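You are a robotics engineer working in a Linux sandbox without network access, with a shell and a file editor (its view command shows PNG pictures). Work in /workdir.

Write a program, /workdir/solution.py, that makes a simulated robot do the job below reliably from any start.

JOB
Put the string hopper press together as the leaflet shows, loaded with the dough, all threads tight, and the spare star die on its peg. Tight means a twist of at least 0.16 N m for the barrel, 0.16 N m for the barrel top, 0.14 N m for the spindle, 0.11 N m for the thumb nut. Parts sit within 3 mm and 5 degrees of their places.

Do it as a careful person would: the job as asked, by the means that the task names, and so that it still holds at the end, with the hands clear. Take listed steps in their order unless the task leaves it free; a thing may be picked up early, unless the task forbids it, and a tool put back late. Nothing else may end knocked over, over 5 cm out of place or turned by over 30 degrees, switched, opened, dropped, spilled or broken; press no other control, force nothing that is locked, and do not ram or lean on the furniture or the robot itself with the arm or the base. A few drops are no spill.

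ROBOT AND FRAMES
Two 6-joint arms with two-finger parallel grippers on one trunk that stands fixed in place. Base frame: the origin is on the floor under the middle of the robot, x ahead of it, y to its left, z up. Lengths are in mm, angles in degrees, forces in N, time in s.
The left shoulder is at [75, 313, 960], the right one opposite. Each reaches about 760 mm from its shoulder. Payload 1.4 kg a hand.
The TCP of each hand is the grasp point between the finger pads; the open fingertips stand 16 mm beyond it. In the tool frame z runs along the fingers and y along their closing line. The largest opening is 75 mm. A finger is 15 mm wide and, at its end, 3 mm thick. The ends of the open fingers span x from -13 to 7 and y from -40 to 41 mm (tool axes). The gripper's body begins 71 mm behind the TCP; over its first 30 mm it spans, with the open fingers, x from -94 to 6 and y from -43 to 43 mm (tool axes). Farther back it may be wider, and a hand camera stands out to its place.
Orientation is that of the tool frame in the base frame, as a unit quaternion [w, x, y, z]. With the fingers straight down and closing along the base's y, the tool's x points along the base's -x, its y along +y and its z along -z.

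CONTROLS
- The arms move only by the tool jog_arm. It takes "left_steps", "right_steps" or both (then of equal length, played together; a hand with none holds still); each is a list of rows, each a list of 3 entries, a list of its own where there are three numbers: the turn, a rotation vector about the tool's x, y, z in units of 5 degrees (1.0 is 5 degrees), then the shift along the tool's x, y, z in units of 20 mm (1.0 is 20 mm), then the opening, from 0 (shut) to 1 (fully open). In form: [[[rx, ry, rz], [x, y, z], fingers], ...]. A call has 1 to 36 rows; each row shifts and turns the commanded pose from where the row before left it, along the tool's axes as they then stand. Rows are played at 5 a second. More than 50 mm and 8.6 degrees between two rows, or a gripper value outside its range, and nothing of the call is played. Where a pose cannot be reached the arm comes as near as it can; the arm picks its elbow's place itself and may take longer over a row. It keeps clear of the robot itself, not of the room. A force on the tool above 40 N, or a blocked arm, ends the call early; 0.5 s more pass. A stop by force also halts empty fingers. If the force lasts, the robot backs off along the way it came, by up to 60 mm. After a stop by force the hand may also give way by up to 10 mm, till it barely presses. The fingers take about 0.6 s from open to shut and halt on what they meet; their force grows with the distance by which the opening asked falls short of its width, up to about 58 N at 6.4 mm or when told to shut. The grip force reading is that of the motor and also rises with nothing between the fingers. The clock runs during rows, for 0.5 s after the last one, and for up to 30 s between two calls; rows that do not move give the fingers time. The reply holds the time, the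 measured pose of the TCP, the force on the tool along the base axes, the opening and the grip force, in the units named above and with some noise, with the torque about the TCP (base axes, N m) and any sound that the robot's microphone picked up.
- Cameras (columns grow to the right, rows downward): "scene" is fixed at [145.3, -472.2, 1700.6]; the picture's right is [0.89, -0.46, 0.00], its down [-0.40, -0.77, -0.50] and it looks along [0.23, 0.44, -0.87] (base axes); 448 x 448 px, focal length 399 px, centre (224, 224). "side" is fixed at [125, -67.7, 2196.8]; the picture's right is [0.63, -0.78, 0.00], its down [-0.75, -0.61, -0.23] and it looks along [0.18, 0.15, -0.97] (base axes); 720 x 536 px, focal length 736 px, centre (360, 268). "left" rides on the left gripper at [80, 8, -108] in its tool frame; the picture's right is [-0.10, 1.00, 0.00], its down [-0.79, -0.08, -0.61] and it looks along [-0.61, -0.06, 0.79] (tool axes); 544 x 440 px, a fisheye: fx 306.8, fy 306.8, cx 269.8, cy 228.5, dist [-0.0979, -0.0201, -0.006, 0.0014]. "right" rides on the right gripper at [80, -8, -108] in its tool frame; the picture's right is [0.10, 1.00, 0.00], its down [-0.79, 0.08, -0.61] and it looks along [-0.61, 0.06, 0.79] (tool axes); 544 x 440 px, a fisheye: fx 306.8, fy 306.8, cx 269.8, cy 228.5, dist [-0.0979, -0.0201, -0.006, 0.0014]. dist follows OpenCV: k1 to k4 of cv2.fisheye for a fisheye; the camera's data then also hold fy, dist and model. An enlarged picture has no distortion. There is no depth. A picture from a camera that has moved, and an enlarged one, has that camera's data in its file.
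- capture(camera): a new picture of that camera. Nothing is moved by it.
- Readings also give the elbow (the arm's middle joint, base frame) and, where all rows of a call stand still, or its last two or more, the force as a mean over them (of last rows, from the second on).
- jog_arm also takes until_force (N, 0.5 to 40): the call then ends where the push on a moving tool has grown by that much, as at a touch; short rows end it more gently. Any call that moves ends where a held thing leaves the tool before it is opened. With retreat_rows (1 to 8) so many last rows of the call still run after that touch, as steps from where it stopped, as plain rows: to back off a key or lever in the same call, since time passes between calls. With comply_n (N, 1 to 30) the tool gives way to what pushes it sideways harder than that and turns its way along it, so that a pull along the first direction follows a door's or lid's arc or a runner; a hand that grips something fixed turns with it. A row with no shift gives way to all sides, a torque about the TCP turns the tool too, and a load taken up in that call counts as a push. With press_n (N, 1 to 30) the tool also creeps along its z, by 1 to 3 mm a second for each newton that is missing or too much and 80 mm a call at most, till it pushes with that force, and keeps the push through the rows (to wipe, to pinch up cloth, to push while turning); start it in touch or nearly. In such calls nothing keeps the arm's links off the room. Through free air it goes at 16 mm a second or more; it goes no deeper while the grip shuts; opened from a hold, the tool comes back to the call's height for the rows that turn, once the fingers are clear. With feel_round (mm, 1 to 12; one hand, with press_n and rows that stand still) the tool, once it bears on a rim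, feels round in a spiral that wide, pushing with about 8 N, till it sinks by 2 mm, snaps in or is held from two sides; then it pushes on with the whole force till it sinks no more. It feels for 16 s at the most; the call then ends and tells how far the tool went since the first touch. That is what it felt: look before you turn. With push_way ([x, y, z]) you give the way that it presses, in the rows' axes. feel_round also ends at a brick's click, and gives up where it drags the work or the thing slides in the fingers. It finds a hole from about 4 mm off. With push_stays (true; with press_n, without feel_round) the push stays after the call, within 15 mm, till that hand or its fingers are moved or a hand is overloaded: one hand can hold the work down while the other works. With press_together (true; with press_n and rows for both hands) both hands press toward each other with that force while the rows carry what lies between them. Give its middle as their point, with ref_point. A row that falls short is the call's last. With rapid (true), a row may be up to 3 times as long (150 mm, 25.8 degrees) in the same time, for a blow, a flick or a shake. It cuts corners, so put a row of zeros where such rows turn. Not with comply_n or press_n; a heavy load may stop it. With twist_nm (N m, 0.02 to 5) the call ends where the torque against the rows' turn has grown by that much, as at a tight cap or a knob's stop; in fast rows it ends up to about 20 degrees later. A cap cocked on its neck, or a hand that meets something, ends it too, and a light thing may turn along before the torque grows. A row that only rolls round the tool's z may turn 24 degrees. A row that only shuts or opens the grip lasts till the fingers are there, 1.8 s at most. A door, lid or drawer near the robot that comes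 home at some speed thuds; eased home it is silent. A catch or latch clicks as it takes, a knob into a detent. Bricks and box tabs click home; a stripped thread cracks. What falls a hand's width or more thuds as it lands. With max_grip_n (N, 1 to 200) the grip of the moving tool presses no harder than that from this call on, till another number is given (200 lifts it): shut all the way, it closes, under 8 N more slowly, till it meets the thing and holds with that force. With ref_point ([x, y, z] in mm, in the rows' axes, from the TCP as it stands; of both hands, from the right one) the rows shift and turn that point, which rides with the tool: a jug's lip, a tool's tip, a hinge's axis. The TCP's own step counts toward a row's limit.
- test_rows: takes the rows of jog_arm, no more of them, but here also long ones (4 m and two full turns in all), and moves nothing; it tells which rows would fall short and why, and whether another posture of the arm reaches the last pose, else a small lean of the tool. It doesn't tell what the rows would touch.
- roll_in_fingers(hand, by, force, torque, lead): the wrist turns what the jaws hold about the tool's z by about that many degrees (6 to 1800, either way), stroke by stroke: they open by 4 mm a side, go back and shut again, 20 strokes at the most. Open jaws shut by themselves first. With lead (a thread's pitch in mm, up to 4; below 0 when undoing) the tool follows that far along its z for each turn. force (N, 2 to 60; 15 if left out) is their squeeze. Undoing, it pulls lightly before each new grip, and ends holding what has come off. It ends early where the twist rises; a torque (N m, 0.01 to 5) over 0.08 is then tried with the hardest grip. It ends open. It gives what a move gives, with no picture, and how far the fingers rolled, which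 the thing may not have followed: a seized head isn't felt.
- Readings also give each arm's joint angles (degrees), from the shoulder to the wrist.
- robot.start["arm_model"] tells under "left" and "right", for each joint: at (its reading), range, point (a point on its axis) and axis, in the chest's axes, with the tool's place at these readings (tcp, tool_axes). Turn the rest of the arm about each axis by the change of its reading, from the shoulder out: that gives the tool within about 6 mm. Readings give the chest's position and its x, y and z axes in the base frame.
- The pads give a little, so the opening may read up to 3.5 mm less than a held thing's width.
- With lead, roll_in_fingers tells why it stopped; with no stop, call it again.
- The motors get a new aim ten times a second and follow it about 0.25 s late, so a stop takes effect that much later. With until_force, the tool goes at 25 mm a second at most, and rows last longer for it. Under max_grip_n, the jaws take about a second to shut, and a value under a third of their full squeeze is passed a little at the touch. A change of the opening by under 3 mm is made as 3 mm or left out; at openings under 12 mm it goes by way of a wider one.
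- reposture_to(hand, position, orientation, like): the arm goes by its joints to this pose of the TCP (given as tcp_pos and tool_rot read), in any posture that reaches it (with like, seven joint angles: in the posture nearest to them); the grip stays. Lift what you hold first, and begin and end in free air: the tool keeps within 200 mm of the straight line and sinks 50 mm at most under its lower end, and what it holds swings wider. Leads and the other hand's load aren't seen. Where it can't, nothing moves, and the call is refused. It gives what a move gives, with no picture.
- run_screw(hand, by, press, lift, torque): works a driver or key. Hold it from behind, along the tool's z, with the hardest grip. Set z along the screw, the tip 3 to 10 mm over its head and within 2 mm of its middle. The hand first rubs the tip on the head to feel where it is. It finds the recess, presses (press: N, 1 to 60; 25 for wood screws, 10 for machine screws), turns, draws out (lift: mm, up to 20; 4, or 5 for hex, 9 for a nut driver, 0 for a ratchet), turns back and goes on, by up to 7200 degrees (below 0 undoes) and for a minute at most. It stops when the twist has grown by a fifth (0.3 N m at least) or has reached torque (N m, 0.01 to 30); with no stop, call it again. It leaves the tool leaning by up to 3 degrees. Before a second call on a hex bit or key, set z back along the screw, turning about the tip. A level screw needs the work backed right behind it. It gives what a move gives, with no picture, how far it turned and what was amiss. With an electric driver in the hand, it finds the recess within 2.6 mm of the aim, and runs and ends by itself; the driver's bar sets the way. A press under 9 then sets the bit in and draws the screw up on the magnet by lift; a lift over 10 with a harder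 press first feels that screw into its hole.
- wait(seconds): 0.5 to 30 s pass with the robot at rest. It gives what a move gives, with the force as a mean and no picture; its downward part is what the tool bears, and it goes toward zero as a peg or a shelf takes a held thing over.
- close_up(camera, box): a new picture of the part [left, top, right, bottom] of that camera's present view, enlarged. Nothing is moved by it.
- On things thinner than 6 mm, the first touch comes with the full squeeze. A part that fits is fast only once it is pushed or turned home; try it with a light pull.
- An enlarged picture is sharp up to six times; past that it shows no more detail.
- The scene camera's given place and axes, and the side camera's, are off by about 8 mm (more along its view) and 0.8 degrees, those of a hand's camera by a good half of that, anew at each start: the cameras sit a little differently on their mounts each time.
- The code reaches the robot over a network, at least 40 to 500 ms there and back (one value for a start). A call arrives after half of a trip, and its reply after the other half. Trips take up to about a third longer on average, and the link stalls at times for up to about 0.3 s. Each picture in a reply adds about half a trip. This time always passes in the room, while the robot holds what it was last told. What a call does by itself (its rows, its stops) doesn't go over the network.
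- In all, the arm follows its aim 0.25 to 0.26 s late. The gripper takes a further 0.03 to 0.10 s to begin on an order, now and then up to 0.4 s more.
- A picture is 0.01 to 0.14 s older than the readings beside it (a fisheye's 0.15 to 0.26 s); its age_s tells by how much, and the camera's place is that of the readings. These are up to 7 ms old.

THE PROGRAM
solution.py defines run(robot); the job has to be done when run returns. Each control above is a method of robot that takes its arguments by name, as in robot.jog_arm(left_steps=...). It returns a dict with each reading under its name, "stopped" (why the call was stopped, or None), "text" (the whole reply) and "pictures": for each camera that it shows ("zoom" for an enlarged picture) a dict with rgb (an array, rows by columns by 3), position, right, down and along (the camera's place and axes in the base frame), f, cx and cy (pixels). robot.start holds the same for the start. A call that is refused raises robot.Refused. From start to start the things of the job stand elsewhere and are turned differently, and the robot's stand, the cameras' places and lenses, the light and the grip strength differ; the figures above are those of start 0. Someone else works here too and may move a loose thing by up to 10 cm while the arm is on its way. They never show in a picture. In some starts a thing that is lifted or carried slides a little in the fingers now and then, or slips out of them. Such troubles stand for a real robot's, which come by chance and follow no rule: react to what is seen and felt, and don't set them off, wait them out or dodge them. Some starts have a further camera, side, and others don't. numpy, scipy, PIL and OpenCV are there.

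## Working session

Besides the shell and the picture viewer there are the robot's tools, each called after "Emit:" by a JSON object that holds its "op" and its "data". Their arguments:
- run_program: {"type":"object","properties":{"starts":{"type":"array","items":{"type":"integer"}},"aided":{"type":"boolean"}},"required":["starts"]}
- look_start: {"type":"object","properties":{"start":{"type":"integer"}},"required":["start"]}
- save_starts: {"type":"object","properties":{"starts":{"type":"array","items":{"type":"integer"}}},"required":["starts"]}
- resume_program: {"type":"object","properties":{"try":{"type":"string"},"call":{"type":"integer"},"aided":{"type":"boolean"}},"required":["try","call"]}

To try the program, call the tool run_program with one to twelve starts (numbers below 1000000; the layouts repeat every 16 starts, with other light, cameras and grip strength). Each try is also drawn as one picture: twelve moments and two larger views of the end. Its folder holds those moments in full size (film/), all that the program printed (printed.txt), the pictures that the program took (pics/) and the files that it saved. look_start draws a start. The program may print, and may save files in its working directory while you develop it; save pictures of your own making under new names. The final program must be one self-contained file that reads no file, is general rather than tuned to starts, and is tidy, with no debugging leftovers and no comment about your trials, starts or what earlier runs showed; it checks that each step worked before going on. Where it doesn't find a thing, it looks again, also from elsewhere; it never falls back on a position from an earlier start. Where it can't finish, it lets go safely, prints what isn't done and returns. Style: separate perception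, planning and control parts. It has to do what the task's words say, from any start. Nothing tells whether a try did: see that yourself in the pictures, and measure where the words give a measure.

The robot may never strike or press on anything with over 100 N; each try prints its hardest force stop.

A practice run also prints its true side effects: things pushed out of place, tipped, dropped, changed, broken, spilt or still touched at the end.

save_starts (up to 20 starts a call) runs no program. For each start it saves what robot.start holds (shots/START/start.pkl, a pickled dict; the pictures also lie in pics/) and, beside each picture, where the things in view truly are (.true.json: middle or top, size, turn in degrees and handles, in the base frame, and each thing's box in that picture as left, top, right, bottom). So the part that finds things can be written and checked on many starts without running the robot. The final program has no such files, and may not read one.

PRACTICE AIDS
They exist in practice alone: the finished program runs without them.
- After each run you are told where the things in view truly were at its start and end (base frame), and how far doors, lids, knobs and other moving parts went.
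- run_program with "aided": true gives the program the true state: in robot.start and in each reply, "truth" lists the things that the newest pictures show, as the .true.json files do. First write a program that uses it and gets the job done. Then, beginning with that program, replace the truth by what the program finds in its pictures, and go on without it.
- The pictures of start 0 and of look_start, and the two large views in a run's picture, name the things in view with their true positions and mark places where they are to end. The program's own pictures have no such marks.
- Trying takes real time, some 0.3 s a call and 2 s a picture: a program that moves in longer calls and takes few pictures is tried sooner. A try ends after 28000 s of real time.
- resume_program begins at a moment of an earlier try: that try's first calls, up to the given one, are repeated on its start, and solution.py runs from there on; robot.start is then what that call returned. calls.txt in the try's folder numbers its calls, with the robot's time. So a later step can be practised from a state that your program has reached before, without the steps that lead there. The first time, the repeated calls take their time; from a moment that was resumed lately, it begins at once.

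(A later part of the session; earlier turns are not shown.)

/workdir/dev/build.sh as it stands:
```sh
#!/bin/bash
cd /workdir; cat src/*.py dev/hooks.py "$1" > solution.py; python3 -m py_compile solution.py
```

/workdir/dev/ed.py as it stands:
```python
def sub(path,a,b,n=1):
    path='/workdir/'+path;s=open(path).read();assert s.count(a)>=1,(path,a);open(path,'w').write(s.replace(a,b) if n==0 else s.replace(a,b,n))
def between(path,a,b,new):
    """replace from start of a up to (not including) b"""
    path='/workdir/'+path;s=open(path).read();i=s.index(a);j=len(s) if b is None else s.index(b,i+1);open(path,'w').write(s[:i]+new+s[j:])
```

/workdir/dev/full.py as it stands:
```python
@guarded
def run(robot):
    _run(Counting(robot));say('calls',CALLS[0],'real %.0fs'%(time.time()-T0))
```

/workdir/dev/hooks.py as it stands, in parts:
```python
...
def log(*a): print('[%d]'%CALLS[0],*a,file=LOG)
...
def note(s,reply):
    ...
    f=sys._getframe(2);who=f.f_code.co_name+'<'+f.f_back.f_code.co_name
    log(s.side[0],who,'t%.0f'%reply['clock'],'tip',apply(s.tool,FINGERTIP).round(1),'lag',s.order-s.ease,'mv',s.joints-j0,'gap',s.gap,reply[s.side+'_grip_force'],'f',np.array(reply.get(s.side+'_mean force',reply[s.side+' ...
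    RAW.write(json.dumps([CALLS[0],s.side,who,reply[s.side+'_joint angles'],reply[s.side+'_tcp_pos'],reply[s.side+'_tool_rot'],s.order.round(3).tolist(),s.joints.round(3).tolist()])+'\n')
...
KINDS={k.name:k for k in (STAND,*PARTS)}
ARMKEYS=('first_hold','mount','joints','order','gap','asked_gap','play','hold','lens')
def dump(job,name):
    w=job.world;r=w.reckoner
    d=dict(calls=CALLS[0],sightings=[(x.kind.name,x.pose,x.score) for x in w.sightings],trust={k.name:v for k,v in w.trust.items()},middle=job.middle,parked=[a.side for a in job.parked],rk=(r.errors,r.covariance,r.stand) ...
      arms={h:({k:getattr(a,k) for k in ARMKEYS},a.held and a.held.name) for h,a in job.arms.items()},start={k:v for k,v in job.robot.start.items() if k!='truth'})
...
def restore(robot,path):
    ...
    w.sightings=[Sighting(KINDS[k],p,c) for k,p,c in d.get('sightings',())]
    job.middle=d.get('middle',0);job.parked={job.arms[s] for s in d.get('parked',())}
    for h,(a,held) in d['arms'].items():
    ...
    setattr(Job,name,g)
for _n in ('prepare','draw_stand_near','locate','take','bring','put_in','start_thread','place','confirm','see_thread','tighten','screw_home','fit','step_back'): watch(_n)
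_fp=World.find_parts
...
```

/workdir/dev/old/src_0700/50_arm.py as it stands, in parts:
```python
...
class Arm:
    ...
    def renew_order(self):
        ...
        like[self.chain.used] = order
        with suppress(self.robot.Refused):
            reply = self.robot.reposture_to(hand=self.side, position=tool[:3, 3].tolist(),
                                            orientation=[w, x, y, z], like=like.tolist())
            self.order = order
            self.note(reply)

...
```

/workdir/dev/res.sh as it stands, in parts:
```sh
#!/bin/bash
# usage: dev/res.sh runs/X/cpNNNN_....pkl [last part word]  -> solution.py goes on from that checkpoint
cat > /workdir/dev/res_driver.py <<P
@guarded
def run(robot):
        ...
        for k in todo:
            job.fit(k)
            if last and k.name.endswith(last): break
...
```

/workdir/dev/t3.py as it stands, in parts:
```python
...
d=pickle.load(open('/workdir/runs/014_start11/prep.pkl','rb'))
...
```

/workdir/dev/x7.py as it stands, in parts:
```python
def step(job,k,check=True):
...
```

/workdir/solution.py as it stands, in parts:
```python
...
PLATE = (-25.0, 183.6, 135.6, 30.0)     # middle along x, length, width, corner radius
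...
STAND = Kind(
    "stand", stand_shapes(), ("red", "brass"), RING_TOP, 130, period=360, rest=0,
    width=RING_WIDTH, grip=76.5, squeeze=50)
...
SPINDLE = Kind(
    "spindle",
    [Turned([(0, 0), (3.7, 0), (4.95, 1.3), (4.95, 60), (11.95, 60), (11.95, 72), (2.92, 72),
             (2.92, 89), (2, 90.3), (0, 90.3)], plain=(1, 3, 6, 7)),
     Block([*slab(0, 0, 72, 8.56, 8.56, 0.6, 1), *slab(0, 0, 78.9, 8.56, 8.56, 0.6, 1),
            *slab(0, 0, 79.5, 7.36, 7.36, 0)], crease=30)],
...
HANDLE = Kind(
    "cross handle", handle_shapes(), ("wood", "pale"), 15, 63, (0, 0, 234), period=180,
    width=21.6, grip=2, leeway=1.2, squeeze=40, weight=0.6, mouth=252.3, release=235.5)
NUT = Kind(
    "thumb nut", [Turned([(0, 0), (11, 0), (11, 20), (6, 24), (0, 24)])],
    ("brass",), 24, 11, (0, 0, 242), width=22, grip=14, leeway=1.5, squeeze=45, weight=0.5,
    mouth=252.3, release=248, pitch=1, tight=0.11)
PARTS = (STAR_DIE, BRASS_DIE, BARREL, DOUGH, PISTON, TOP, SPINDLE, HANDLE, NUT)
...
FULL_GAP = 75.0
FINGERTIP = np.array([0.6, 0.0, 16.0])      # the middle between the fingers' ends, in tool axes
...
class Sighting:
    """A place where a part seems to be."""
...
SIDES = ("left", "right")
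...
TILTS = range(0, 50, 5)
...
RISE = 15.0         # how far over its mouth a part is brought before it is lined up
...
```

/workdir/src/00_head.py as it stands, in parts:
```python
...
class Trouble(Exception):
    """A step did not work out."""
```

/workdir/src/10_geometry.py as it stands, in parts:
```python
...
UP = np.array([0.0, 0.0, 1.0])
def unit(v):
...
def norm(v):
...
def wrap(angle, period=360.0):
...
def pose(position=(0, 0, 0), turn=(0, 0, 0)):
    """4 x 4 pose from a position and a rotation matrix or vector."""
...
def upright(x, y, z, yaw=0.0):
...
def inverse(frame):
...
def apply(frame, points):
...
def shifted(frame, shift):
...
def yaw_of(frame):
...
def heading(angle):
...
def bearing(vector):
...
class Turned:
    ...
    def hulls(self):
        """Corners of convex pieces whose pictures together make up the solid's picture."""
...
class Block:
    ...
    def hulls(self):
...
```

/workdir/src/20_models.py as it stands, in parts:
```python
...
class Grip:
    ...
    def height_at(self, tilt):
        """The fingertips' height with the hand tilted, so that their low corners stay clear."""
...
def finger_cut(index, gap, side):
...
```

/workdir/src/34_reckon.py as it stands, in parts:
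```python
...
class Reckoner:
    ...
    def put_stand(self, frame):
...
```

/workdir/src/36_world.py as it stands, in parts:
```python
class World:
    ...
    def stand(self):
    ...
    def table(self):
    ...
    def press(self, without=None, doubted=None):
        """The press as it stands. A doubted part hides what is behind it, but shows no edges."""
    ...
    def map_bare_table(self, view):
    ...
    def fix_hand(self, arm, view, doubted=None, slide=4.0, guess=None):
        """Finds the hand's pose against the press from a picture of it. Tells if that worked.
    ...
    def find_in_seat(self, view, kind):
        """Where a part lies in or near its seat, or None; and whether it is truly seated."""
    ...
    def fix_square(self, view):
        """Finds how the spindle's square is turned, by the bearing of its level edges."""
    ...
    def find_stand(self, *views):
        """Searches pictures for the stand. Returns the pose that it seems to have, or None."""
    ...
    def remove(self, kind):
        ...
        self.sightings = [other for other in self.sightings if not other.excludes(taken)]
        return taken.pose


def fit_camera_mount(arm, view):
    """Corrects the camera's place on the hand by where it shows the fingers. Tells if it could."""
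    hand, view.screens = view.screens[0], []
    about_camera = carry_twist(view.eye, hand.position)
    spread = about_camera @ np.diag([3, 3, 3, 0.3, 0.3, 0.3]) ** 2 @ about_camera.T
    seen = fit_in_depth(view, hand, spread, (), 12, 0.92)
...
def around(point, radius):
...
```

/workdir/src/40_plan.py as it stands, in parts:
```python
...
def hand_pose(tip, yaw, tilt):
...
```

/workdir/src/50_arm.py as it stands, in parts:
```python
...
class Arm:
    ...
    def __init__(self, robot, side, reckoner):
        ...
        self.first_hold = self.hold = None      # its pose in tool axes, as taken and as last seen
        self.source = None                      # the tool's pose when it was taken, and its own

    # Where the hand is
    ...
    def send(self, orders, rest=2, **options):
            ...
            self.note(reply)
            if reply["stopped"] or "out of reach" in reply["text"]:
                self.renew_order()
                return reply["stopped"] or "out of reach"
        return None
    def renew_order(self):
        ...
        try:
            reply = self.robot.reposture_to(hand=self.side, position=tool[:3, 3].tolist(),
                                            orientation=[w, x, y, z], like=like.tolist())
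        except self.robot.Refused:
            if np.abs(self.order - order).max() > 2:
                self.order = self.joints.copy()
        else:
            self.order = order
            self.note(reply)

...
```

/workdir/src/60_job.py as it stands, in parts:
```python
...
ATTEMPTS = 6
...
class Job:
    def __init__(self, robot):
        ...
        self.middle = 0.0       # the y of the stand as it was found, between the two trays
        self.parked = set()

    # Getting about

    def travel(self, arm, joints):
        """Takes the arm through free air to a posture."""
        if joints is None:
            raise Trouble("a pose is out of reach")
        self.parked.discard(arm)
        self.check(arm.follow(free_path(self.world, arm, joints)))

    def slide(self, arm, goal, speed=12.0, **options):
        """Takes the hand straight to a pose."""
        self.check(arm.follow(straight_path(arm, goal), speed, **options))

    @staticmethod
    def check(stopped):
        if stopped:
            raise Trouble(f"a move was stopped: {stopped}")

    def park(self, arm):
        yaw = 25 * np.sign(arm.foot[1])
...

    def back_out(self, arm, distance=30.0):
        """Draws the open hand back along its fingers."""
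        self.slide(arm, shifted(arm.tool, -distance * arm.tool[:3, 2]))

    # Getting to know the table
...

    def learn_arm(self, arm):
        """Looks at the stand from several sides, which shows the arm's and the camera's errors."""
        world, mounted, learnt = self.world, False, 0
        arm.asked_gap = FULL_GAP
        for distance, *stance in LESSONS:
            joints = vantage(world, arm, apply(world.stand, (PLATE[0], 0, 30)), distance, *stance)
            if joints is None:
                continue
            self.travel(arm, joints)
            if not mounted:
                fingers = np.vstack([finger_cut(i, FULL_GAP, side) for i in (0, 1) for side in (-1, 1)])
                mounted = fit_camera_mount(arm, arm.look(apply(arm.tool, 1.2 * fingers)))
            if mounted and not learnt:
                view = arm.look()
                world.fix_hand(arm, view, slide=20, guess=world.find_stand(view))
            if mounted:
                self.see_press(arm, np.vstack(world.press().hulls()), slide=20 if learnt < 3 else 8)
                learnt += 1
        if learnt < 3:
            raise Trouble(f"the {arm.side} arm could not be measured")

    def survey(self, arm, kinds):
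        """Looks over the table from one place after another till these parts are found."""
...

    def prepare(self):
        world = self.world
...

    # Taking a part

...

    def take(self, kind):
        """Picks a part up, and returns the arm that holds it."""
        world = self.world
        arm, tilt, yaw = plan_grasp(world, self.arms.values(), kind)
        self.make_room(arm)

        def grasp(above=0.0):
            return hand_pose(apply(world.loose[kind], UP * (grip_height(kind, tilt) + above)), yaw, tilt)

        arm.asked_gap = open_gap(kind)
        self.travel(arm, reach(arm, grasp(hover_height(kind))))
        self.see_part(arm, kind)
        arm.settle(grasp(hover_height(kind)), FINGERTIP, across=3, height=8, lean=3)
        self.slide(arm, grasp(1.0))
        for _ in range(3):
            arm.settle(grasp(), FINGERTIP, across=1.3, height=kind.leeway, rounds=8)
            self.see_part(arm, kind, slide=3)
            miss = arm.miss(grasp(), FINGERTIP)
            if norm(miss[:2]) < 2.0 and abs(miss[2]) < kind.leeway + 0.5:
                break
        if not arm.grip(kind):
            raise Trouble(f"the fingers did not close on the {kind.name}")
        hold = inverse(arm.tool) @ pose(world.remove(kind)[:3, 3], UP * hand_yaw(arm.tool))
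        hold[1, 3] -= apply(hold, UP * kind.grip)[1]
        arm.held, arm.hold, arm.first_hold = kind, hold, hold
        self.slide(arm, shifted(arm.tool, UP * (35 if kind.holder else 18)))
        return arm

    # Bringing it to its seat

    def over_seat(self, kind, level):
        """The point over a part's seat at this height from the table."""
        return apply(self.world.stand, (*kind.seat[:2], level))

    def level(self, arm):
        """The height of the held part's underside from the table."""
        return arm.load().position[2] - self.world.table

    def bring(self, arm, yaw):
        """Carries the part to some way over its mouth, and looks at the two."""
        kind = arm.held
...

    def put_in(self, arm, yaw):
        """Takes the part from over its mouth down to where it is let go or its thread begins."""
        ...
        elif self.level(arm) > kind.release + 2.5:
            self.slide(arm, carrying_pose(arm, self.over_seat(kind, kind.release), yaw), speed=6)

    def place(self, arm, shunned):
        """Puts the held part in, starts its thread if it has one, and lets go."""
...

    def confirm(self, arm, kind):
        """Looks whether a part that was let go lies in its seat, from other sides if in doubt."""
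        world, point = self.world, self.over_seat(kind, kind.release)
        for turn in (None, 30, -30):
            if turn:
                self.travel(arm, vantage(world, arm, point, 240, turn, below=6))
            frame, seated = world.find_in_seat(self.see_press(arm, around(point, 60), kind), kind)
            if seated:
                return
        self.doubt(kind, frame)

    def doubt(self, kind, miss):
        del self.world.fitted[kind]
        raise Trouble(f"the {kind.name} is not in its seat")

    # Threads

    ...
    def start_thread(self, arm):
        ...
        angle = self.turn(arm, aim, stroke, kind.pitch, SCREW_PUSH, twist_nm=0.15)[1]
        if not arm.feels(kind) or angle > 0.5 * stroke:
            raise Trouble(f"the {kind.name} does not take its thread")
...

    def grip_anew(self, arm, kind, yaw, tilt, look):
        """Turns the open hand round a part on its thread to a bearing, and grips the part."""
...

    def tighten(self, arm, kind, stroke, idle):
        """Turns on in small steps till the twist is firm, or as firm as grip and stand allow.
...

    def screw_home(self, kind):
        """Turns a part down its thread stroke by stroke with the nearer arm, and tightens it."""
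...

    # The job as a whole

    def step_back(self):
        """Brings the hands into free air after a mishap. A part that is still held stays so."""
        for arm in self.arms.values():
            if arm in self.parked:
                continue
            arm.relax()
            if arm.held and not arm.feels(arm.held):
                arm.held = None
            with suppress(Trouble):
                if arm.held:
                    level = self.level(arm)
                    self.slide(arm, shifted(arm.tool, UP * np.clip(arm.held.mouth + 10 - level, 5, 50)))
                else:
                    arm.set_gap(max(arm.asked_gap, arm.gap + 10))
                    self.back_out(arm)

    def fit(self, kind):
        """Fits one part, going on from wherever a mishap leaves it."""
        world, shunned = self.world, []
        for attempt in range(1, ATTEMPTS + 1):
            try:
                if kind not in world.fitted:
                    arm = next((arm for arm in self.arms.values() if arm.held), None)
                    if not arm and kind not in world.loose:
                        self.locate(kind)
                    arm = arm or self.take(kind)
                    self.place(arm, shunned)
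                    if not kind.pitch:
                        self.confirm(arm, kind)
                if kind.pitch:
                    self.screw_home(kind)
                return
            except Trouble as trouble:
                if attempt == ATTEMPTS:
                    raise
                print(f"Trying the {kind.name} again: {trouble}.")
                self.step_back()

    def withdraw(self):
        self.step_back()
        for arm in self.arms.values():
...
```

```bash
cd /workdir; cat > /tmp/e2.py <<'EOF'
import sys
sys.path.insert(0,'/workdir/dev')
from ed import *
A='src/50_arm.py'
sub(A,'''        try:
            reply = self.robot.reposture_to(hand=self.side, position=tool[:3, 3].tolist(),
                                            orientation=[w, x, y, z], like=like.tolist())
        except self.robot.Refused:
            if np.abs(self.order - order).max() > 2:
                self.order = self.joints.copy()
        else:
''','''        with suppress(self.robot.Refused):
            reply = self.robot.reposture_to(hand=self.side, position=tool[:3, 3].tolist(),
                                            orientation=[w, x, y, z], like=like.tolist())
''')
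sub(A,'''"out of reach" in reply["text"]:
''','''"out of reach" in reply["text"]:
                self.order = self.joints.copy()
''')
J='src/60_job.py'
between(J,'    # Getting about','    def park(','''    # Getting about

    def travel(self, arm, joints):
        """Takes the arm through free air to a posture."""
        if joints is None:
            raise Trouble("a pose is out of reach")
        self.parked.discard(arm)
        arm.relax()
        check(arm.follow(free_path(self.world, arm, joints)))

    @staticmethod
    def slide(arm, goal, speed=12.0, whole=True):
        """Takes the hand straight to a pose."""
        check(arm.follow(straight_path(arm, goal, whole=whole), speed))

''')
sub(J,'''        self.slide(arm, shifted(arm.tool, -distance * arm.tool[:3, 2]))
''','''        self.slide(arm, backed(arm.tool, distance), whole=False)
''')
sub(J,'self.check(','check(',0)
between(J,'    def learn_arm(','    def survey(','''    def learn_arm(self, arm):
        """Looks at the stand from several sides, which shows the arm's and the camera's errors."""
        world, mounted, learnt = self.world, False, 0
        fingers = np.vstack([finger_cut(i, FULL_GAP, side) for i in (0, 1) for side in (-1, 1)])
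        arm.asked_gap = FULL_GAP
        self.make_room(arm)
        for distance, *stance in LESSONS:
            with suppress(Trouble):
                plate = apply(world.stand, (PLATE[0], 0, 30))
                self.travel(arm, vantage(world, arm, plate, distance, *stance))
                mounted = mounted or fit_camera_mount(arm, arm.look(apply(arm.tool, 1.2 * fingers)))
                if mounted and not learnt:
                    view = arm.look()
                    world.fix_hand(arm, view, slide=20, guess=world.find_stand(view))
                if mounted:
                    self.see_press(arm, np.vstack(world.press().hulls()), slide=8 if learnt > 2 else 20)
                    learnt += 1
        if learnt < 3:
            raise Trouble(f"the {arm.side} arm could not be measured")

''')
between(J,'    def prepare(','    # Taking a part','''    def look_round(self, arm):
        """Looks at the table before the stand, and at the tray on this arm's side."""
        world = self.world
        self.travel(arm, vantage(world, arm, world.stand[:3, 3] - (110, 0, 0), 370, 0, 0, 0, 20))
        world.map_bare_table(arm.look())
        self.survey(arm, [kind for kind in PARTS if TRAYS[kind] == arm.side])

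    def prepare(self):
        self.persist("to find the stand", self.spot_stand)
        self.middle = self.world.stand[1, 3]
        for arm in self.arms.values():
            self.persist(f"to measure the {arm.side} arm", self.learn_arm, arm)
            self.persist("to find the parts", self.look_round, arm)

    def hover_over_ring(self, arm):
        """Brings the open hand over the stand's ring. Returns its bearing and its tilt."""
        world = self.world
        for _ in range(3):
            tip = apply(world.stand, UP * STAND.grip.height)
            yaws = rate_yaws(arm, tip)
            _, yaw, tilt = min(((*best_yaw(world, arm, tip, yaws, tilt, FULL_GAP, 35), tilt)
                                for tilt in TILTS[2:]), key=lambda item: item[0])
            if yaw is None:
                raise Trouble("the stand cannot be reached")
            self.travel(arm, reach(arm, hand_pose(tip + UP * 30, yaw, tilt)))
            self.see_press(arm, around(tip, 70))
            if norm(apply(world.stand, UP * STAND.grip.height) - tip) < 10:
                return yaw, tilt
        raise Trouble("the stand is not where it was")

    def drag_stand(self):
        """Takes the stand by its ring and slides it over the table."""
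        world, arm = self.world, self.nearer_arm()
        arm.asked_gap = FULL_GAP
        self.make_room(arm)
        yaw, tilt = self.hover_over_ring(arm)
        shift = plan_drag(world, self.arms)
        if shift is None:
            return
        # The fingers reach round the ring a little, so that the pull wedges it between them.
        behind = -8 * heading(yaw) * (heading(yaw) @ unit(shift))
        goal = hand_pose(apply(world.stand, UP * STAND.grip.height) + behind, yaw, tilt)
        self.slide(arm, shifted(goal, UP * 6))
        arm.settle(goal, FINGERTIP, across=2, height=1.5)
        if arm.close(STAND.grip):
            grasp = inverse(arm.tool) @ world.stand
            path = straight_path(arm, shifted(arm.tool, shift), 18, whole=False)
            arm.pull(path, DRAG * unit(shift))
            world.reckoner.put_stand(arm.tool @ grasp)
        arm.set_gap(FULL_GAP)
        self.back_out(arm, 40)
        self.see_press(arm, around(apply(world.stand, UP * 40), 90), slide=8)

    def draw_stand_near(self):
        """Slides the stand toward the robot, where both hands can work on it from above."""
        for _ in range(4):
            if plan_drag(self.world, self.arms) is not None:
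                self.persist("to slide the stand", self.drag_stand)

''')
sub(J,'''    def back_out(''','''    def nearer_arm(self):
        return min(self.arms.values(), key=lambda arm: norm(arm.foot - self.world.stand[:3, 3]))

    def back_out(''')
between(J,'    def take(','    # Bringing it to its seat','''    def take(self, kind):
        """Picks a part up, and returns the arm that holds it."""
        world, grip, hover = self.world, kind.grip, hover_height(kind, kind.grip)
        arm, tilt, yaw = plan_grasp(world, self.arms.values(), kind)
        world.tried.append((world.loose[kind][:3, 3], yaw))

        def grasp(above=0.0):
            frame = world.loose[kind]
            across = yaw + wrap(yaw_of(frame) - yaw, 180) if kind is HANDLE else yaw
            return hand_pose(apply(frame, UP * (grip.height_at(tilt) + above)), across, tilt)

        self.make_room(arm)
        arm.asked_gap = grip.opening
        self.travel(arm, reach(arm, grasp(hover)))
        self.see_part(arm, kind)
        arm.settle(grasp(hover), FINGERTIP, across=3, height=8, lean=3)
        self.slide(arm, grasp(1.0))
        for _ in range(3):
            arm.settle(grasp(), FINGERTIP, across=1.3, height=grip.leeway, rounds=8)
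            self.see_part(arm, kind, slide=3)
            miss = arm.miss(grasp(), FINGERTIP)
            if norm(miss[:2]) < 2.0 and abs(miss[2]) < grip.leeway + 0.5:
                break
        if not arm.close(grip):
            raise Trouble(f"the fingers did not close on the {kind.name}")
        arm.source = world.remove(kind), hand_yaw(arm.tool)
        hold = inverse(arm.tool) @ pose(arm.source[0][:3, 3], UP * hand_yaw(arm.tool))
        hold[1, 3] -= apply(hold, UP * grip.height)[1]
        arm.held, arm.hold, arm.first_hold = kind, hold, hold
        self.slide(arm, shifted(arm.tool, UP * (35 if kind.holder else 18)))
        return arm

    def put_back(self, arm):
        """Sets the held part down where it was taken from."""
        kind, (frame, yaw) = arm.held, arm.source
        self.make_room(arm)
        self.travel(arm, reach(arm, carrying_pose(arm, frame[:3, 3] + UP * 35, yaw)))
        for level in (26, 1) if kind.holder else (6, 1):
            goal = carrying_pose(arm, frame[:3, 3] + UP * level, yaw)
            self.slide(arm, goal, speed=6)
            arm.settle(goal, arm.hold[:3, 3], across=0.8, rounds=8)
        self.world.restore(kind, frame)
        self.let_go(arm)

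    def let_go(self, arm):
        width, arm.held = arm.held.grip.width, None
        arm.set_gap(width + 10)
        self.back_out(arm)

''')
between(J,'    def bring(','    def put_in(','''    def bring(self, arm):
        """Carries the part to some way over its mouth. Returns the hand's bearing there."""
        world, kind = self.world, arm.held
        tilt = hand_tilt(carrying_pose(arm, arm.load().position, hand_yaw(arm.tool)))
        for _ in range(3):
            point = self.over_seat(kind, kind.mouth + RISE)
            yaw = plan_seating(world, arm, kind, tilt)[1]
            if yaw is None:
                break
            self.travel(arm, reach(arm, carrying_pose(arm, point, yaw)))
            self.see_press(arm, around(self.over_seat(kind, kind.mouth - 20), 70))
            if norm(self.over_seat(kind, kind.mouth + RISE) - point) < 8:
                world.tried.append((point, yaw))
                return yaw
        raise Trouble(f"the {kind.name} cannot be brought to its place")

    def line_up(self, arm, yaw, mouth, above=4.0, falling=False):
        """Holds the part so that sinking, or falling, takes it to a mouth. Tells if it is so."""
        kind = arm.held

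        def goal(level):
            way = -UP if falling else arm.sinking(arm.hold[:3, 3])[0]
            return carrying_pose(arm, self.over_seat(kind, mouth) - way * (level - mouth), yaw)

        if abs(self.level(arm) - mouth - above) > 3:
            self.slide(arm, goal(mouth + above + 1))
        for _ in range(5):
            arm.settle(goal(mouth + above), arm.hold[:3, 3], across=2.5, height=1.8, rounds=6)
            level = max(self.level(arm), mouth + 1)
            arm.settle(goal(level), arm.hold[:3, 3], 0.75 * kind.play, 3, 3, rounds=8)
            self.see_press(arm, around(self.over_seat(kind, mouth), 50), slide=0)
            miss = arm.miss(goal(self.level(arm)), arm.hold[:3, 3])
            if norm(miss[:2]) < kind.play or (self.level(arm) < mouth - 1 and not falling):
                return True
        return False

    def enter(self, arm, yaw, mouth, depth):
        """Lowers the part by some depth into or over a mouth, again and again till it goes."""
        kind = arm.held
        for turn in (0, 0, 4, -4, 8, -8):
            self.line_up(arm, yaw + turn, mouth)
            check(arm.sink(self.level(arm) - mouth + depth + 1.5))
            self.see_press(arm, around(self.over_seat(kind, mouth), 50), slide=0)
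            if self.level(arm) < mouth - 0.45 * depth:
                return
            check(arm.sink(-4))
        raise Trouble(f"the {kind.name} does not go in")

''')
sub(J,'''            self.slide(arm, carrying_pose(arm, self.over_seat(kind, kind.release), yaw), speed=6)
''','''            point = self.over_seat(kind, kind.release)
            self.slide(arm, carrying_pose(arm, point, hand_yaw(arm.tool)), speed=6)
''')
between(J,'    def place(','    def confirm(','''    def place(self, arm):
        """Puts the held part in, starts its thread if it has one, and lets go."""
        world, kind = self.world, arm.held
        self.put_in(arm, self.bring(arm))
        level = self.start_thread(arm) if kind.pitch else kind.seat[2]
        facing = yaw_of(inverse(world.stand) @ arm.load().pose)
        world.fitted[kind] = upright(*kind.seat[:2], level, facing)
        self.let_go(arm)

''')
sub(J,'arm.feels(kind)','arm.feels(kind.grip)')
sub(J,'UP * kind.grip)\n\n    def see_thread','UP * kind.twirl.height)\n\n    def see_thread')
between(J,'    def grip_anew(','    def tighten(','''    def wind(self, arm, kind, yaw, tilt):
        """Turns the open hand round a part on its thread to a bearing."""
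        tip = self.grip_point(kind) + UP * 3 * (kind is NUT)
        now = hand_yaw(arm.tool), hand_tilt(arm.tool)
        straight = outward(arm, tip)
        change = np.array([wrap(yaw - straight) - wrap(now[0] - straight), tilt - now[1]])
        shares = np.linspace(0, 1, 2 + int(norm(change) / 8))
        check(arm.swing([hand_pose(tip, *(now + share * change)) for share in shares]))

    def grip_anew(self, arm, kind, yaw, tilt, look):
        """Winds the open hand back and grips a part on its thread."""
        arm.relax()
        self.wind(arm, kind, yaw, tilt)
        if look:
            self.see_thread(arm, kind)
        arm.settle(hand_pose(self.grip_point(kind), yaw, tilt), FINGERTIP, across=2.5,
                   height=kind.twirl.leeway + 1, lean=3, rounds=4)
        if not arm.close(kind.twirl):
            raise Trouble(f"the fingers did not close on the {kind.name}")

''')
between(J,'    def screw_home(','    # The job as a whole','''    def run_down(self, arm, kind, running, tightening):
        """Turns a part down its thread stroke by stroke, and tightens it.

        Each of the two kinds of stroke has a tilt and two end bearings.
        """
        frame, idle = self.world.fitted[kind], []
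        for count in range(60):
            left = (frame[2, 3] - kind.seat[2]) * 360 / kind.pitch - LAST_STRETCH
            tilt, low, high = running if left > 10 else tightening
            if left <= 10:
                high = min(high, (low + high) / 2 + 40)
            self.grip_anew(arm, kind, high, tilt, look=count % 4 == 3)
            tight = False
            if left > 10:
                stroke = max(low - high, -left)
                angle = self.turn(arm, arm.tool, stroke, kind.pitch, twist_nm=0.15)[1]
                frame[2, 3] += angle * kind.pitch / 360
                if angle == stroke:
                    idle.append(arm.twist)
            else:
                tight = self.tighten(arm, kind, low - high, np.median(idle or [0.08]))
            arm.set_gap(kind.twirl.width + 14)
            if tight:
                frame[2, 3] = kind.seat[2]
                return
        raise Trouble(f"the {kind.name} does not get tight")

    def screw_home(self, kind):
        """Screws a part that has taken its thread home with the nearer arm."""
        world, arm, hover = self.world, self.nearer_arm(), hover_height(kind, kind.twirl)
        running, tightening = (plan_strokes(world, arm, self.grip_point(kind), wanted, hover)
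                               for wanted in (180, 60))
        stance = outward(arm, self.grip_point(kind)), running[0]
        self.make_room(arm)
        arm.asked_gap = kind.twirl.opening
        self.travel(arm, reach(arm, backed(hand_pose(self.grip_point(kind), *stance), hover)))
        self.see_thread(arm, kind)
        self.slide(arm, hand_pose(self.grip_point(kind) + UP * 2, *stance))
        self.run_down(arm, kind, running, tightening)
        self.wind(arm, kind, *stance)
        self.back_out(arm, 20)
        self.confirm(arm, kind)
        if kind is SPINDLE:
            world.fix_square(arm.look(around(self.over_seat(kind, HANDLE.seat[2]), 25)))
        with suppress(Trouble):
            self.back_out(arm, hover - 15)

''')
between(J,'    def step_back(',None,'''    def step_back(self):
        """Brings the hands into free air after a mishap. A part that is still held stays so."""
        for arm in self.arms.values():
            if arm in self.parked:
                continue
            arm.relax()
            if arm.held and not arm.feels(arm.held.grip):
                arm.held = None
            with suppress(Trouble):
                if arm.held:
                    rise = np.clip(arm.held.mouth + 10 - self.level(arm), 5, 50)
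                    self.slide(arm, shifted(arm.tool, UP * rise), whole=False)
                else:
                    arm.set_gap(max(arm.asked_gap, arm.gap + 10))
                    self.back_out(arm)

    def persist(self, aim, step, *arguments):
        """Does a step, and after a mishap does it again."""
        for attempt in range(1, ATTEMPTS + 1):
            try:
                return step(*arguments)
            except Trouble as trouble:
                if attempt == ATTEMPTS:
                    raise
                print(f"Trying again {aim}: {trouble}.")
                self.step_back()

    def fit(self, kind):
        """Fits one part, going on from wherever a mishap has left it."""
        world = self.world
        if kind not in world.fitted:
            arm = next((arm for arm in self.arms.values() if arm.held), None)
            if arm and sum(norm((place - self.over_seat(kind, 0))[:2]) < 20
                           for place, _ in world.tried) % 2 == 0:
                arm = self.put_back(arm)
            if not arm and kind not in world.loose:
                self.locate(kind)
            self.place(arm or self.take(kind))
            if not kind.pitch:
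                self.confirm(self.last, kind)
        if kind.pitch:
            self.screw_home(kind)

    def withdraw(self):
        """Sets down what is still held, and takes the hands clear."""
        if any(arm.held or arm.gap > arm.asked_gap + 2 for arm in self.arms.values()):
            self.step_back()
        for arm in self.arms.values():
            if arm.held:
                with suppress(Trouble):
                    self.persist(f"to put the {arm.held.name} back", self.put_back, arm)
            with suppress(Trouble):
                self.persist("to take the hand clear", self.park, arm)


def run(robot):
    job, open_parts = Job(robot), list(PARTS)
    try:
        job.prepare()
        job.draw_stand_near()
        while open_parts:
            job.world.tried.clear()
            job.persist(f"to fit the {open_parts[0].name}", job.fit, open_parts[0])
            del open_parts[0]
        print("The press is together, and the star die is on its peg.")
    except (Trouble, robot.Refused) as trouble:
        print(f"Stopped: {trouble}. Not done:", ", ".join(kind.name for kind in open_parts))
        job.step_back()
    job.withdraw()
''')
EOF
python3 /tmp/e2.py
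```

```text
(no output)
```

```bash
cd /workdir; cat > /tmp/e3.py <<'EOF'
import sys
sys.path.insert(0,'/workdir/dev')
from ed import *
J='src/60_job.py'
between(J,'    def step_back(',None,'''    def step_back(self, arm):
        """Brings the hand into free air after a mishap. A part that is still held stays so."""
        arm.relax()
        if arm.held and not arm.feels(arm.held.grip):
            arm.held = None
        with suppress(Trouble):
            if arm.held:
                arm.mishaps += 1
                rise = np.clip(arm.held.mouth + 10 - self.level(arm), 5, 50)
                self.slide(arm, shifted(arm.tool, UP * rise), whole=False)
            else:
                arm.set_gap(max(arm.asked_gap, arm.gap + 10))
                self.back_out(arm)

    def persist(self, aim, step, *arguments):
        """Does a step, and after a mishap does it again."""
        for attempt in range(1, ATTEMPTS + 1):
            try:
                return step(*arguments)
            except (Trouble, self.robot.Refused) as trouble:
                print(f"Attempt {attempt} {aim} failed: {trouble}.")
                self.step_back(self.working)
        raise Trouble(f"it was not possible {aim}")

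    def get_hold_of(self, kind):
        """Returns the arm that holds a part. After two mishaps the part is taken anew."""
        if self.working.held and self.working.mishaps > 1:
            self.put_back(self.working)
        if not self.working.held:
            if kind not in self.world.loose:
                self.locate(kind)
            self.take(kind)
        return self.working

    def fit(self, kind):
        """Fits one part, going on from wherever a mishap has left it."""
        if kind not in self.world.fitted:
            self.place(self.get_hold_of(kind))
        if kind.pitch:
            self.screw_home(kind)
        else:
            self.confirm(self.working, kind)

    def withdraw(self):
        """Sets down what is still held, and takes the hands clear."""
        if self.working.held:
            with suppress(Trouble):
                self.persist("to set a part down", self.put_back, self.working)
        for arm in (self.working, *self.arms.values()):
            with suppress(Trouble):
                self.persist("to take a hand clear", self.park, arm)


def run(robot):
    job, open_parts = Job(robot), list(PARTS)
    try:
        job.prepare()
        job.draw_stand_near()
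        while open_parts:
            job.world.tried.clear()
            job.persist(f"to fit the {open_parts[0].name}", job.fit, open_parts[0])
            del open_parts[0]
        print("The press is together, and the star die is on its peg.")
    except Trouble as trouble:
        print(f"Stopped: {trouble}. Not done:", ", ".join(kind.name for kind in open_parts))
    job.withdraw()
''')
sub(J,'''        self.parked = set()
''','''        self.parked = set()
        self.working = self.arms[SIDES[0]]      # the arm that has moved last
''')
sub(J,'''        self.parked.discard(arm)
''','''        self.parked.discard(arm)
        self.working = arm
''')
sub(J,'''        """Picks a part up, and returns the arm that holds it."""''','''        """Picks a part up with the arm that suits it best."""''')
sub(J,'''        arm.held, arm.hold, arm.first_hold = kind, hold, hold
        self.slide(arm, shifted(arm.tool, UP * (35 if kind.holder else 18)))
        return arm
''','''        arm.held, arm.hold, arm.first_hold, arm.mishaps = kind, hold, hold, 0
        self.slide(arm, shifted(arm.tool, UP * (35 if kind.holder else 18)))
''')
sub(J,'''        kind, (frame, yaw) = arm.held, arm.source
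        self.make_room(arm)
''','''        if not arm.held:
            return
        kind, (frame, yaw) = arm.held, arm.source
''')
sub(J,'''        if self.working.held:
            with suppress(Trouble):
                self.persist("to set a part down", self.put_back, self.working)
''','''        with suppress(Trouble):
            self.persist("to set a part down", self.put_back, self.working)
''')
sub(J,'''        if self.working.held and self.working.mishaps > 1:''','''        if self.working.mishaps > 1:''')
sub(J,'''        for _ in range(4):
            if plan_drag(self.world, self.arms) is not None:
                self.persist("to slide the stand", self.drag_stand)
''','''        with suppress(Trouble):
            for _ in range(4):
                if plan_drag(self.world, self.arms) is not None:
                    self.persist("to slide the stand", self.drag_stand)
''')
between(J,'    def confirm(','    def doubt(','''    def confirm(self, arm, kind):
        """Looks whether a part that was let go lies in its seat, from other sides if in doubt."""
        world, point, places = self.world, self.over_seat(kind, kind.release), []
        for turn in (None, 30, -30):
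            with suppress(Trouble):
                if turn:
                    self.travel(arm, vantage(world, arm, point, 240, turn, below=6))
                place, seated = world.find_in_seat(self.see_press(arm, around(point, 60), kind), kind)
                if seated:
                    return
                places.append(place)
        if not places:
            raise Trouble("the press is not to be seen")
        self.doubt(kind, places)

''')
A='src/50_arm.py'
sub(A,'''        self.source = None                      # the tool's pose when it was taken, and its own
''','''        self.source = None                      # where it was taken from, and the hand's bearing
        self.mishaps = 0                        # how often it has failed to go in since
''')
W='src/36_world.py'
sub(W,'''        return taken.pose

''','''        return taken.pose

    def restore(self, kind, frame):
        """A part has been set down on the table."""
        self.loose[kind], self.trust[kind] = frame, 1.0
        self.sightings.append(Sighting(kind, frame))

''')
H='dev/hooks.py'
sub(H,"'hold','lens')","'hold','lens','source','mishaps')")
sub(H,"middle=job.middle,","working=job.working.side,middle=job.middle,")
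sub(H,"job.middle=d.get('middle',0);","job.working=job.arms[d.get('working','right')];job.middle=d.get('middle',0);")
sub(H,"'fit','step_back')","'fit','step_back','put_back','drag_stand','learn_arm')")
sub(H,"    log(s.side[0],who,","    if who.startswith(('look<','note<')) or f.f_code.co_name=='see_press' and np.abs(s.joints-j0).max()<.15: return\n    log(s.side[0],who,")
sub('dev/res.sh',"            job.fit(k)","            job.world.tried.clear();job.persist('to fit the '+k.name,job.fit,k)")
EOF
python3 /tmp/e3.py; python3 - <<'EOF'
import sys
sys.path.insert(0,'/workdir/dev')
from ed import *
H='dev/hooks.py'
sub(H,"    if who.startswith(('look<','note<')) or f.f_code.co_name=='see_press' and np.abs(s.joints-j0).max()<.15: return\n","    if sys._getframe(1).f_code.co_name=='look':\n        who='LOOK'\n        if np.abs(s.joints-j0).max()<.15: return\n")
EOF
dev/build.sh dev/full.py; python3 -m pyflakes solution.py 2>/dev/null | head; grep -n "kind\.width\|\.squeeze\|\.bite\|\.leeway\|kind\.grip\b" src/*.py | grep -v "grip\.\(width\|squeeze\|bite\|leeway\|height\|opening\)" ; cat dev/t3.py | head -40; cat dev/t7.py | head -40
```

```text
src/40_plan.py:191:    frame, grip, best = world.loose[kind], kind.grip, (np.inf,)
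src/60_job.py:212:        world, grip, hover = self.world, kind.grip, hover_height(kind, kind.grip)
src/60_job.py:382:        if not arm.feels(kind.grip) or angle > 0.5 * stroke:
src/60_job.py:411:                   height=kind.twirl.leeway + 1, lean=3, rounds=4)
from core import *
d=pickle.load(open('/workdir/runs/014_start11/prep.pkl','rb'))
KINDS={k.name:k for k in (STAND,*PARTS)}
class R: start=d['start']
job=Job(R);w=job.world;r=w.reckoner;r.errors,r.covariance,r.stand=d['rk'];w.bare=d['bare'];w.loose={KINDS[k]:v for k,v in d['loose'].items()}
for h in SIDES:
  for k,v in d['arms'][h][0].items(): setattr(job.arms[h],k,v)
print(w.stand[:3,3]);sh=plan_drag(w,job.arms);print(sh);print([norm((a.foot-w.stand[:3,3])[:2]) for a in job.arms.values()])
for k in PARTS:
    t=time.time()
    try:
        a,tilt,yaw=plan_grasp(w,job.arms.values(),k);c,y=plan_seating(w,a,k,tilt);print(k.name,a.side,tilt,round(yaw),'seat',round(c,1),round(y-outward(a,w.stand[:3,3])),'%.1fs'%(time.time()-t),end=' ')
    except Trouble as e: print(e)
    w.fitted[k]=pose(k.seat);del w.loose[k]
    if k.pitch:
        print([(h,np.round(plan_strokes(w,job.arms[h],job.grip_point(k)+UP*6,x))) for h in SIDES for x in (180,60)],end='')
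    print()
from looks import *
for run in sys.argv[1:]:
    R=looks(run);st=None
    w=World(Reckoner({}))
    for n,r in R.items():
        if r['f']>320 or n==0 or 'file' not in r or r['fitted']: continue
        v=view_of(r);w.reckoner.stand=r['stand'];t0=time.time()
        w.find_parts(v)
        T=lambda k:r['truth'].get(TRUE.get(k.name,k.name))
        print(n,r['side'][0],len(w.sightings),*['%s %.2f(%d)'%(k.name.split()[-1][:4],w.trust[k],norm(f[:2,3]-T(k)['centre'][:2]) if T(k) else -1) for k,f in w.loose.items()],'%.0fs'%(time.time()-t0))
```

```bash
cd /workdir; python3 - <<'EOF'
import sys
sys.path.insert(0,'/workdir/dev')
from ed import *
sub('src/60_job.py','''        arm.relax()
        if arm.held and not arm.feels''','''        if arm in self.parked:
            return
        arm.relax()
        if arm.held and not arm.feels''')
sub('dev/t3.py',"+UP*6,x)","+UP*6,x,hover_height(k,k.twirl))")
sub('dev/t3.py',"setattr(job.arms[h],k,v)","k in ('mount','joints','order','play') and setattr(job.arms[h],k,v)")
EOF
dev/build.sh dev/full.py; cd dev; timeout 500 python3 t3.py; ls ../runs | tail -12
```

```text
[418.36 124.06 717.76]
None
[399.13389707544565, 555.1418686139951]
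star die left 10 24 seat 6.0 -87 0.3s 
brass die left 0 8 seat 2.8 0 0.1s 
barrel right 30 27 seat 3.2 40 1.0s [('left', array([  10., -131.,   84.])), ('left', array([  10., -131.,   84.])), ('right', array([ 35., -10., 110.])), ('right', array([25., 10., 90.]))]
dough left 10 21 seat 0.0 0 0.0s 
piston left 10 -45 seat 3.9 0 1.5s 
barrel top left 10 9 seat 0.0 60 0.0s [('left', array([  10., -131.,   84.])), ('left', array([  10., -131.,   84.])), ('right', array([ 45., -15., 115.])), ('right', array([30.,  5., 95.]))]
spindle right 40 17 seat 3.6 30 0.8s [('left', array([  10., -116.,   64.])), ('left', array([  10., -116.,   64.])), ('right', array([ 45.,  -5., 105.])), ('right', array([35., 15., 85.]))]
cross handle right 40 93 seat 2.3 -23 0.5s 
thumb nut left 25 -52 seat 0.0 60 0.8s [('left', array([ 20., -96.,  44.])), ('left', array([ 15., -86.,  34.])), ('right', array([45.,  5., 95.])), ('right', array([40., 10., 90.]))]
043_start10
044_start10
045_start10
046_start10
047_start10
048_start1
048_start10
048_start4
048_start6
048_start8
048_start9
049_start6
```

```bash
cd /workdir/dev; timeout 550 python3 t7.py 048_start6 048_start9 048_start1 048_start10 048_start4 2>&1 | cut -c1-200
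```

```text
5 l 18 die 0.64(9) doug 0.77(14) pist 0.69(13) top 0.82(9) spin 0.21(254) hand 0.72(14) nut 0.75(15) 1s
16 l 23 die 0.89(11) die 0.56(13) doug 0.71(16) pist 0.65(17) top 0.77(13) spin 0.29(151) hand 0.72(14) nut 0.75(15) 1s
18 l 28 pist 0.65(17) spin 0.29(151) hand 0.72(14) nut 0.75(15) die 0.92(12) die 0.76(15) barr 0.30(23) doug 0.76(16) top 0.82(16) 1s
22 r 35 pist 0.65(17) spin 0.29(151) hand 0.72(14) nut 0.75(15) die 0.92(12) die 0.81(14) barr 0.66(21) doug 0.76(16) top 0.82(16) 1s
32 r 42 nut 0.75(15) die 0.92(12) die 0.57(14) doug 0.76(16) top 0.82(16) barr 0.46(10) pist 0.70(12) spin 0.23(222) hand 0.60(13) 1s
34 r 42 nut 0.75(15) die 0.92(12) pist 0.70(12) die 0.78(4) barr 0.79(14) doug 0.76(16) top 0.82(16) spin 0.26(137) hand 0.60(13) 1s
36 r 43 die 0.92(12) die 0.78(4) barr 0.81(30) doug 0.76(16) pist 0.94(26) top 0.82(16) spin 0.54(32) hand 0.83(28) nut 0.82(28) 1s
5 l 12 die 0.38(559) barr 0.68(22) doug 0.73(6) pist 0.38(23) top 0.76(7) spin 0.31(29) hand 0.64(22) nut 0.57(26) 1s
16 l 22 die 0.22(178) die 0.63(18) barr 0.68(22) doug 0.67(18) pist 0.50(14) top 0.75(17) spin 0.32(129) hand 0.62(13) nut 0.57(26) 1s
18 l 27 pist 0.50(14) spin 0.32(129) hand 0.62(13) nut 0.57(26) die 0.86(14) die 0.68(13) barr 0.68(22) doug 0.71(11) top 0.64(12) 1s
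22 r 29 pist 0.50(14) spin 0.32(129) hand 0.62(13) nut 0.57(26) die 0.86(14) die 0.78(10) barr 0.68(22) doug 0.71(11) top 0.71(10) 1s
33 r 34 pist 0.50(14) spin 0.32(129) hand 0.62(13) nut 0.57(26) die 0.86(14) die 0.78(10) barr 0.88(8) doug 0.71(11) top 0.71(10) 1s
35 r 35 nut 0.57(26) die 0.86(14) die 0.78(10) barr 0.87(6) doug 0.71(11) pist 0.79(6) top 0.71(10) spin 0.64(6) hand 0.82(6) 1s
37 r 36 nut 0.57(26) pist 0.79(6) die 0.86(14) die 0.78(10) barr 0.87(7) doug 0.71(11) top 0.71(10) spin 0.50(7) hand 0.73(7) 1s
39 r 38 nut 0.57(26) die 0.86(14) die 0.78(10) barr 0.84(6) doug 0.71(11) pist 0.72(8) top 0.71(10) spin 0.63(6) hand 0.78(6) 1s
41 r 37 doug 0.71(11) die 0.86(14) die 0.78(10) barr 0.77(5) pist 0.91(5) top 0.71(10) spin 0.61(5) hand 0.77(5) nut 0.83(5) 1s
5 l 9 die 0.30(534) barr 0.76(3) pist 0.49(2) top 0.71(7) hand 0.72(2) nut 0.48(2) 1s
16 l 16 die 0.30(534) barr 0.76(3) doug 0.23(389) pist 0.58(12) top 0.84(6) hand 0.54(12) nut 0.49(14) 1s
18 l 16 pist 0.58(12) nut 0.49(14) die 0.30(534) barr 0.76(3) doug 0.72(7) top 0.78(10) hand 0.54(12) 1s
20 l 21 pist 0.58(12) nut 0.49(14) hand 0.54(12) die 0.90(6) die 0.45(516) barr 0.61(17) doug 0.73(7) top 0.75(8) 1s
22 l 28 nut 0.49(14) die 0.90(6) die 0.81(9) barr 0.61(17) doug 0.86(8) pist 0.58(12) top 0.75(10) hand 0.54(12) 1s
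26 r 28 nut 0.49(14) pist 0.58(12) hand 0.54(12) die 0.90(6) die 0.68(2) barr 0.72(5) doug 0.72(2) top 0.78(2) 1s
37 r 31 nut 0.49(14) pist 0.58(12) hand 0.54(12) die 0.90(6) die 0.75(6) barr 0.78(2) doug 0.72(2) top 0.78(2) spin 0.49(2) 1s
39 r 35 nut 0.49(14) die 0.90(6) die 0.75(6) barr 0.81(3) doug 0.72(2) pist 0.93(4) top 0.78(2) spin 0.42(2) hand 0.81(3) 1s
41 r 32 nut 0.49(14) die 0.90(6) die 0.75(6) doug 0.72(2) pist 0.93(4) barr 0.80(2) top 0.78(2) spin 0.55(1) hand 0.81(3) 1s
43 r 32 nut 0.49(14) die 0.90(6) die 0.75(6) barr 0.76(3) doug 0.72(2) pist 0.65(4) top 0.78(2) spin 0.58(2) hand 0.78(3) 1s
45 r 32 die 0.90(6) die 0.75(6) barr 0.69(1) doug 0.72(2) pist 0.80(3) top 0.78(2) spin 0.47(5) hand 0.73(2) nut 0.88(3) 1s
47 r 39 pist 0.80(3) nut 0.88(3) die 0.90(6) die 0.75(6) barr 0.80(2) doug 0.72(2) top 0.78(2) spin 0.54(1) hand 0.73(2) 1s
5 l 12 die 0.36(505) die 0.23(592) barr 0.84(7) top 0.76(3) spin 0.23(19) hand 0.76(6) nut 0.58(7) 1s
16 l 17 die 0.42(513) barr 0.59(7) pist 0.68(10) top 0.77(8) spin 0.31(154) hand 0.76(6) nut 0.58(7) 1s
18 l 30 barr 0.59(7) spin 0.31(154) nut 0.58(7) die 0.89(6) die 0.78(7) doug 0.82(10) pist 0.68(10) top 0.75(10) hand 0.76(6) 1s
22 r 28 spin 0.31(154) nut 0.58(7) pist 0.68(10) hand 0.76(6) die 0.71(5) die 0.63(4) barr 0.80(2) doug 0.82(10) top 0.70(3) 1s
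33 r 34 nut 0.58(7) die 0.71(5) die 0.58(3) barr 0.75(4) doug 0.82(10) pist 0.92(2) top 0.70(3) spin 0.50(3) hand 0.72(3) 1s
35 r 33 die 0.71(5) die 0.58(3) doug 0.82(10) top 0.70(3) barr 0.73(20) pist 0.91(18) spin 0.53(19) hand 0.67(18) nut 0.84(17) 1s
54 r 33 pist 0.91(18) spin 0.53(19) hand 0.67(18) nut 0.84(17) die 0.68(2) die 0.61(3) barr 0.72(5) doug 0.63(4) top 0.70(3) 1s
79 r 36 spin 0.53(19) nut 0.84(17) doug 0.63(4) die 0.69(3) die 0.62(4) barr 0.71(6) pist 0.91(18) top 0.70(3) hand 0.47(18) 1s
101 l 37 die 0.94(3) die 0.77(3) barr 0.71(6) doug 0.82(4) pist 0.91(18) top 0.75(6) spin 0.53(19) hand 0.47(18) nut 0.84(17) 1s
5 l 12 die 0.23(89) die 0.81(3) doug 0.81(1) pist 0.57(17) top 0.80(5) spin 0.22(303) hand 0.65(19) nut 0.67(19) 1s
18 l 27 hand 0.65(19) nut 0.67(19) die 0.89(26) die 0.79(23) barr 0.31(24) doug 0.80(27) pist 0.61(18) top 0.76(29) spin 0.38(160) 1s
20 l 33 hand 0.65(19) nut 0.67(19) pist 0.61(18) spin 0.38(160) die 0.92(30) die 0.79(23) barr 0.57(32) doug 0.80(30) top 0.79(33) 1s
22 l 37 hand 0.65(19) nut 0.67(19) pist 0.61(18) spin 0.38(160) die 0.92(28) die 0.79(23) barr 0.57(32) doug 0.79(29) top 0.76(31) 1s
26 r 33 hand 0.65(19) nut 0.67(19) pist 0.61(18) spin 0.38(160) doug 0.79(29) die 0.92(28) die 0.79(23) barr 0.68(17) top 0.55(23) 1s
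39 r 31 nut 0.67(19) pist 0.61(18) spin 0.34(757) die 0.92(28) die 0.79(23) barr 0.67(11) doug 0.79(29) top 0.55(23) hand 0.75(11) 1s
41 r 31 die 0.92(28) doug 0.79(29) die 0.79(23) barr 0.70(5) pist 0.79(6) top 0.55(23) spin 0.61(4) hand 0.69(6) nut 0.67(19) 1s
58 l 33 die 0.92(28) barr 0.70(5) spin 0.61(4) die 0.81(12) doug 0.82(12) pist 0.59(12) top 0.80(12) hand 0.62(12) nut 0.69(9) 1s
65 l 33 spin 0.61(4) pist 0.59(12) hand 0.62(12) nut 0.69(9) die 0.92(17) die 0.81(12) barr 0.70(5) doug 0.72(17) top 0.81(18) 1s
72 l 34 spin 0.61(4) pist 0.59(12) hand 0.62(12) nut 0.69(9) die 0.92(17) die 0.81(12) barr 0.70(5) doug 0.73(17) top 0.83(18) 1s
```

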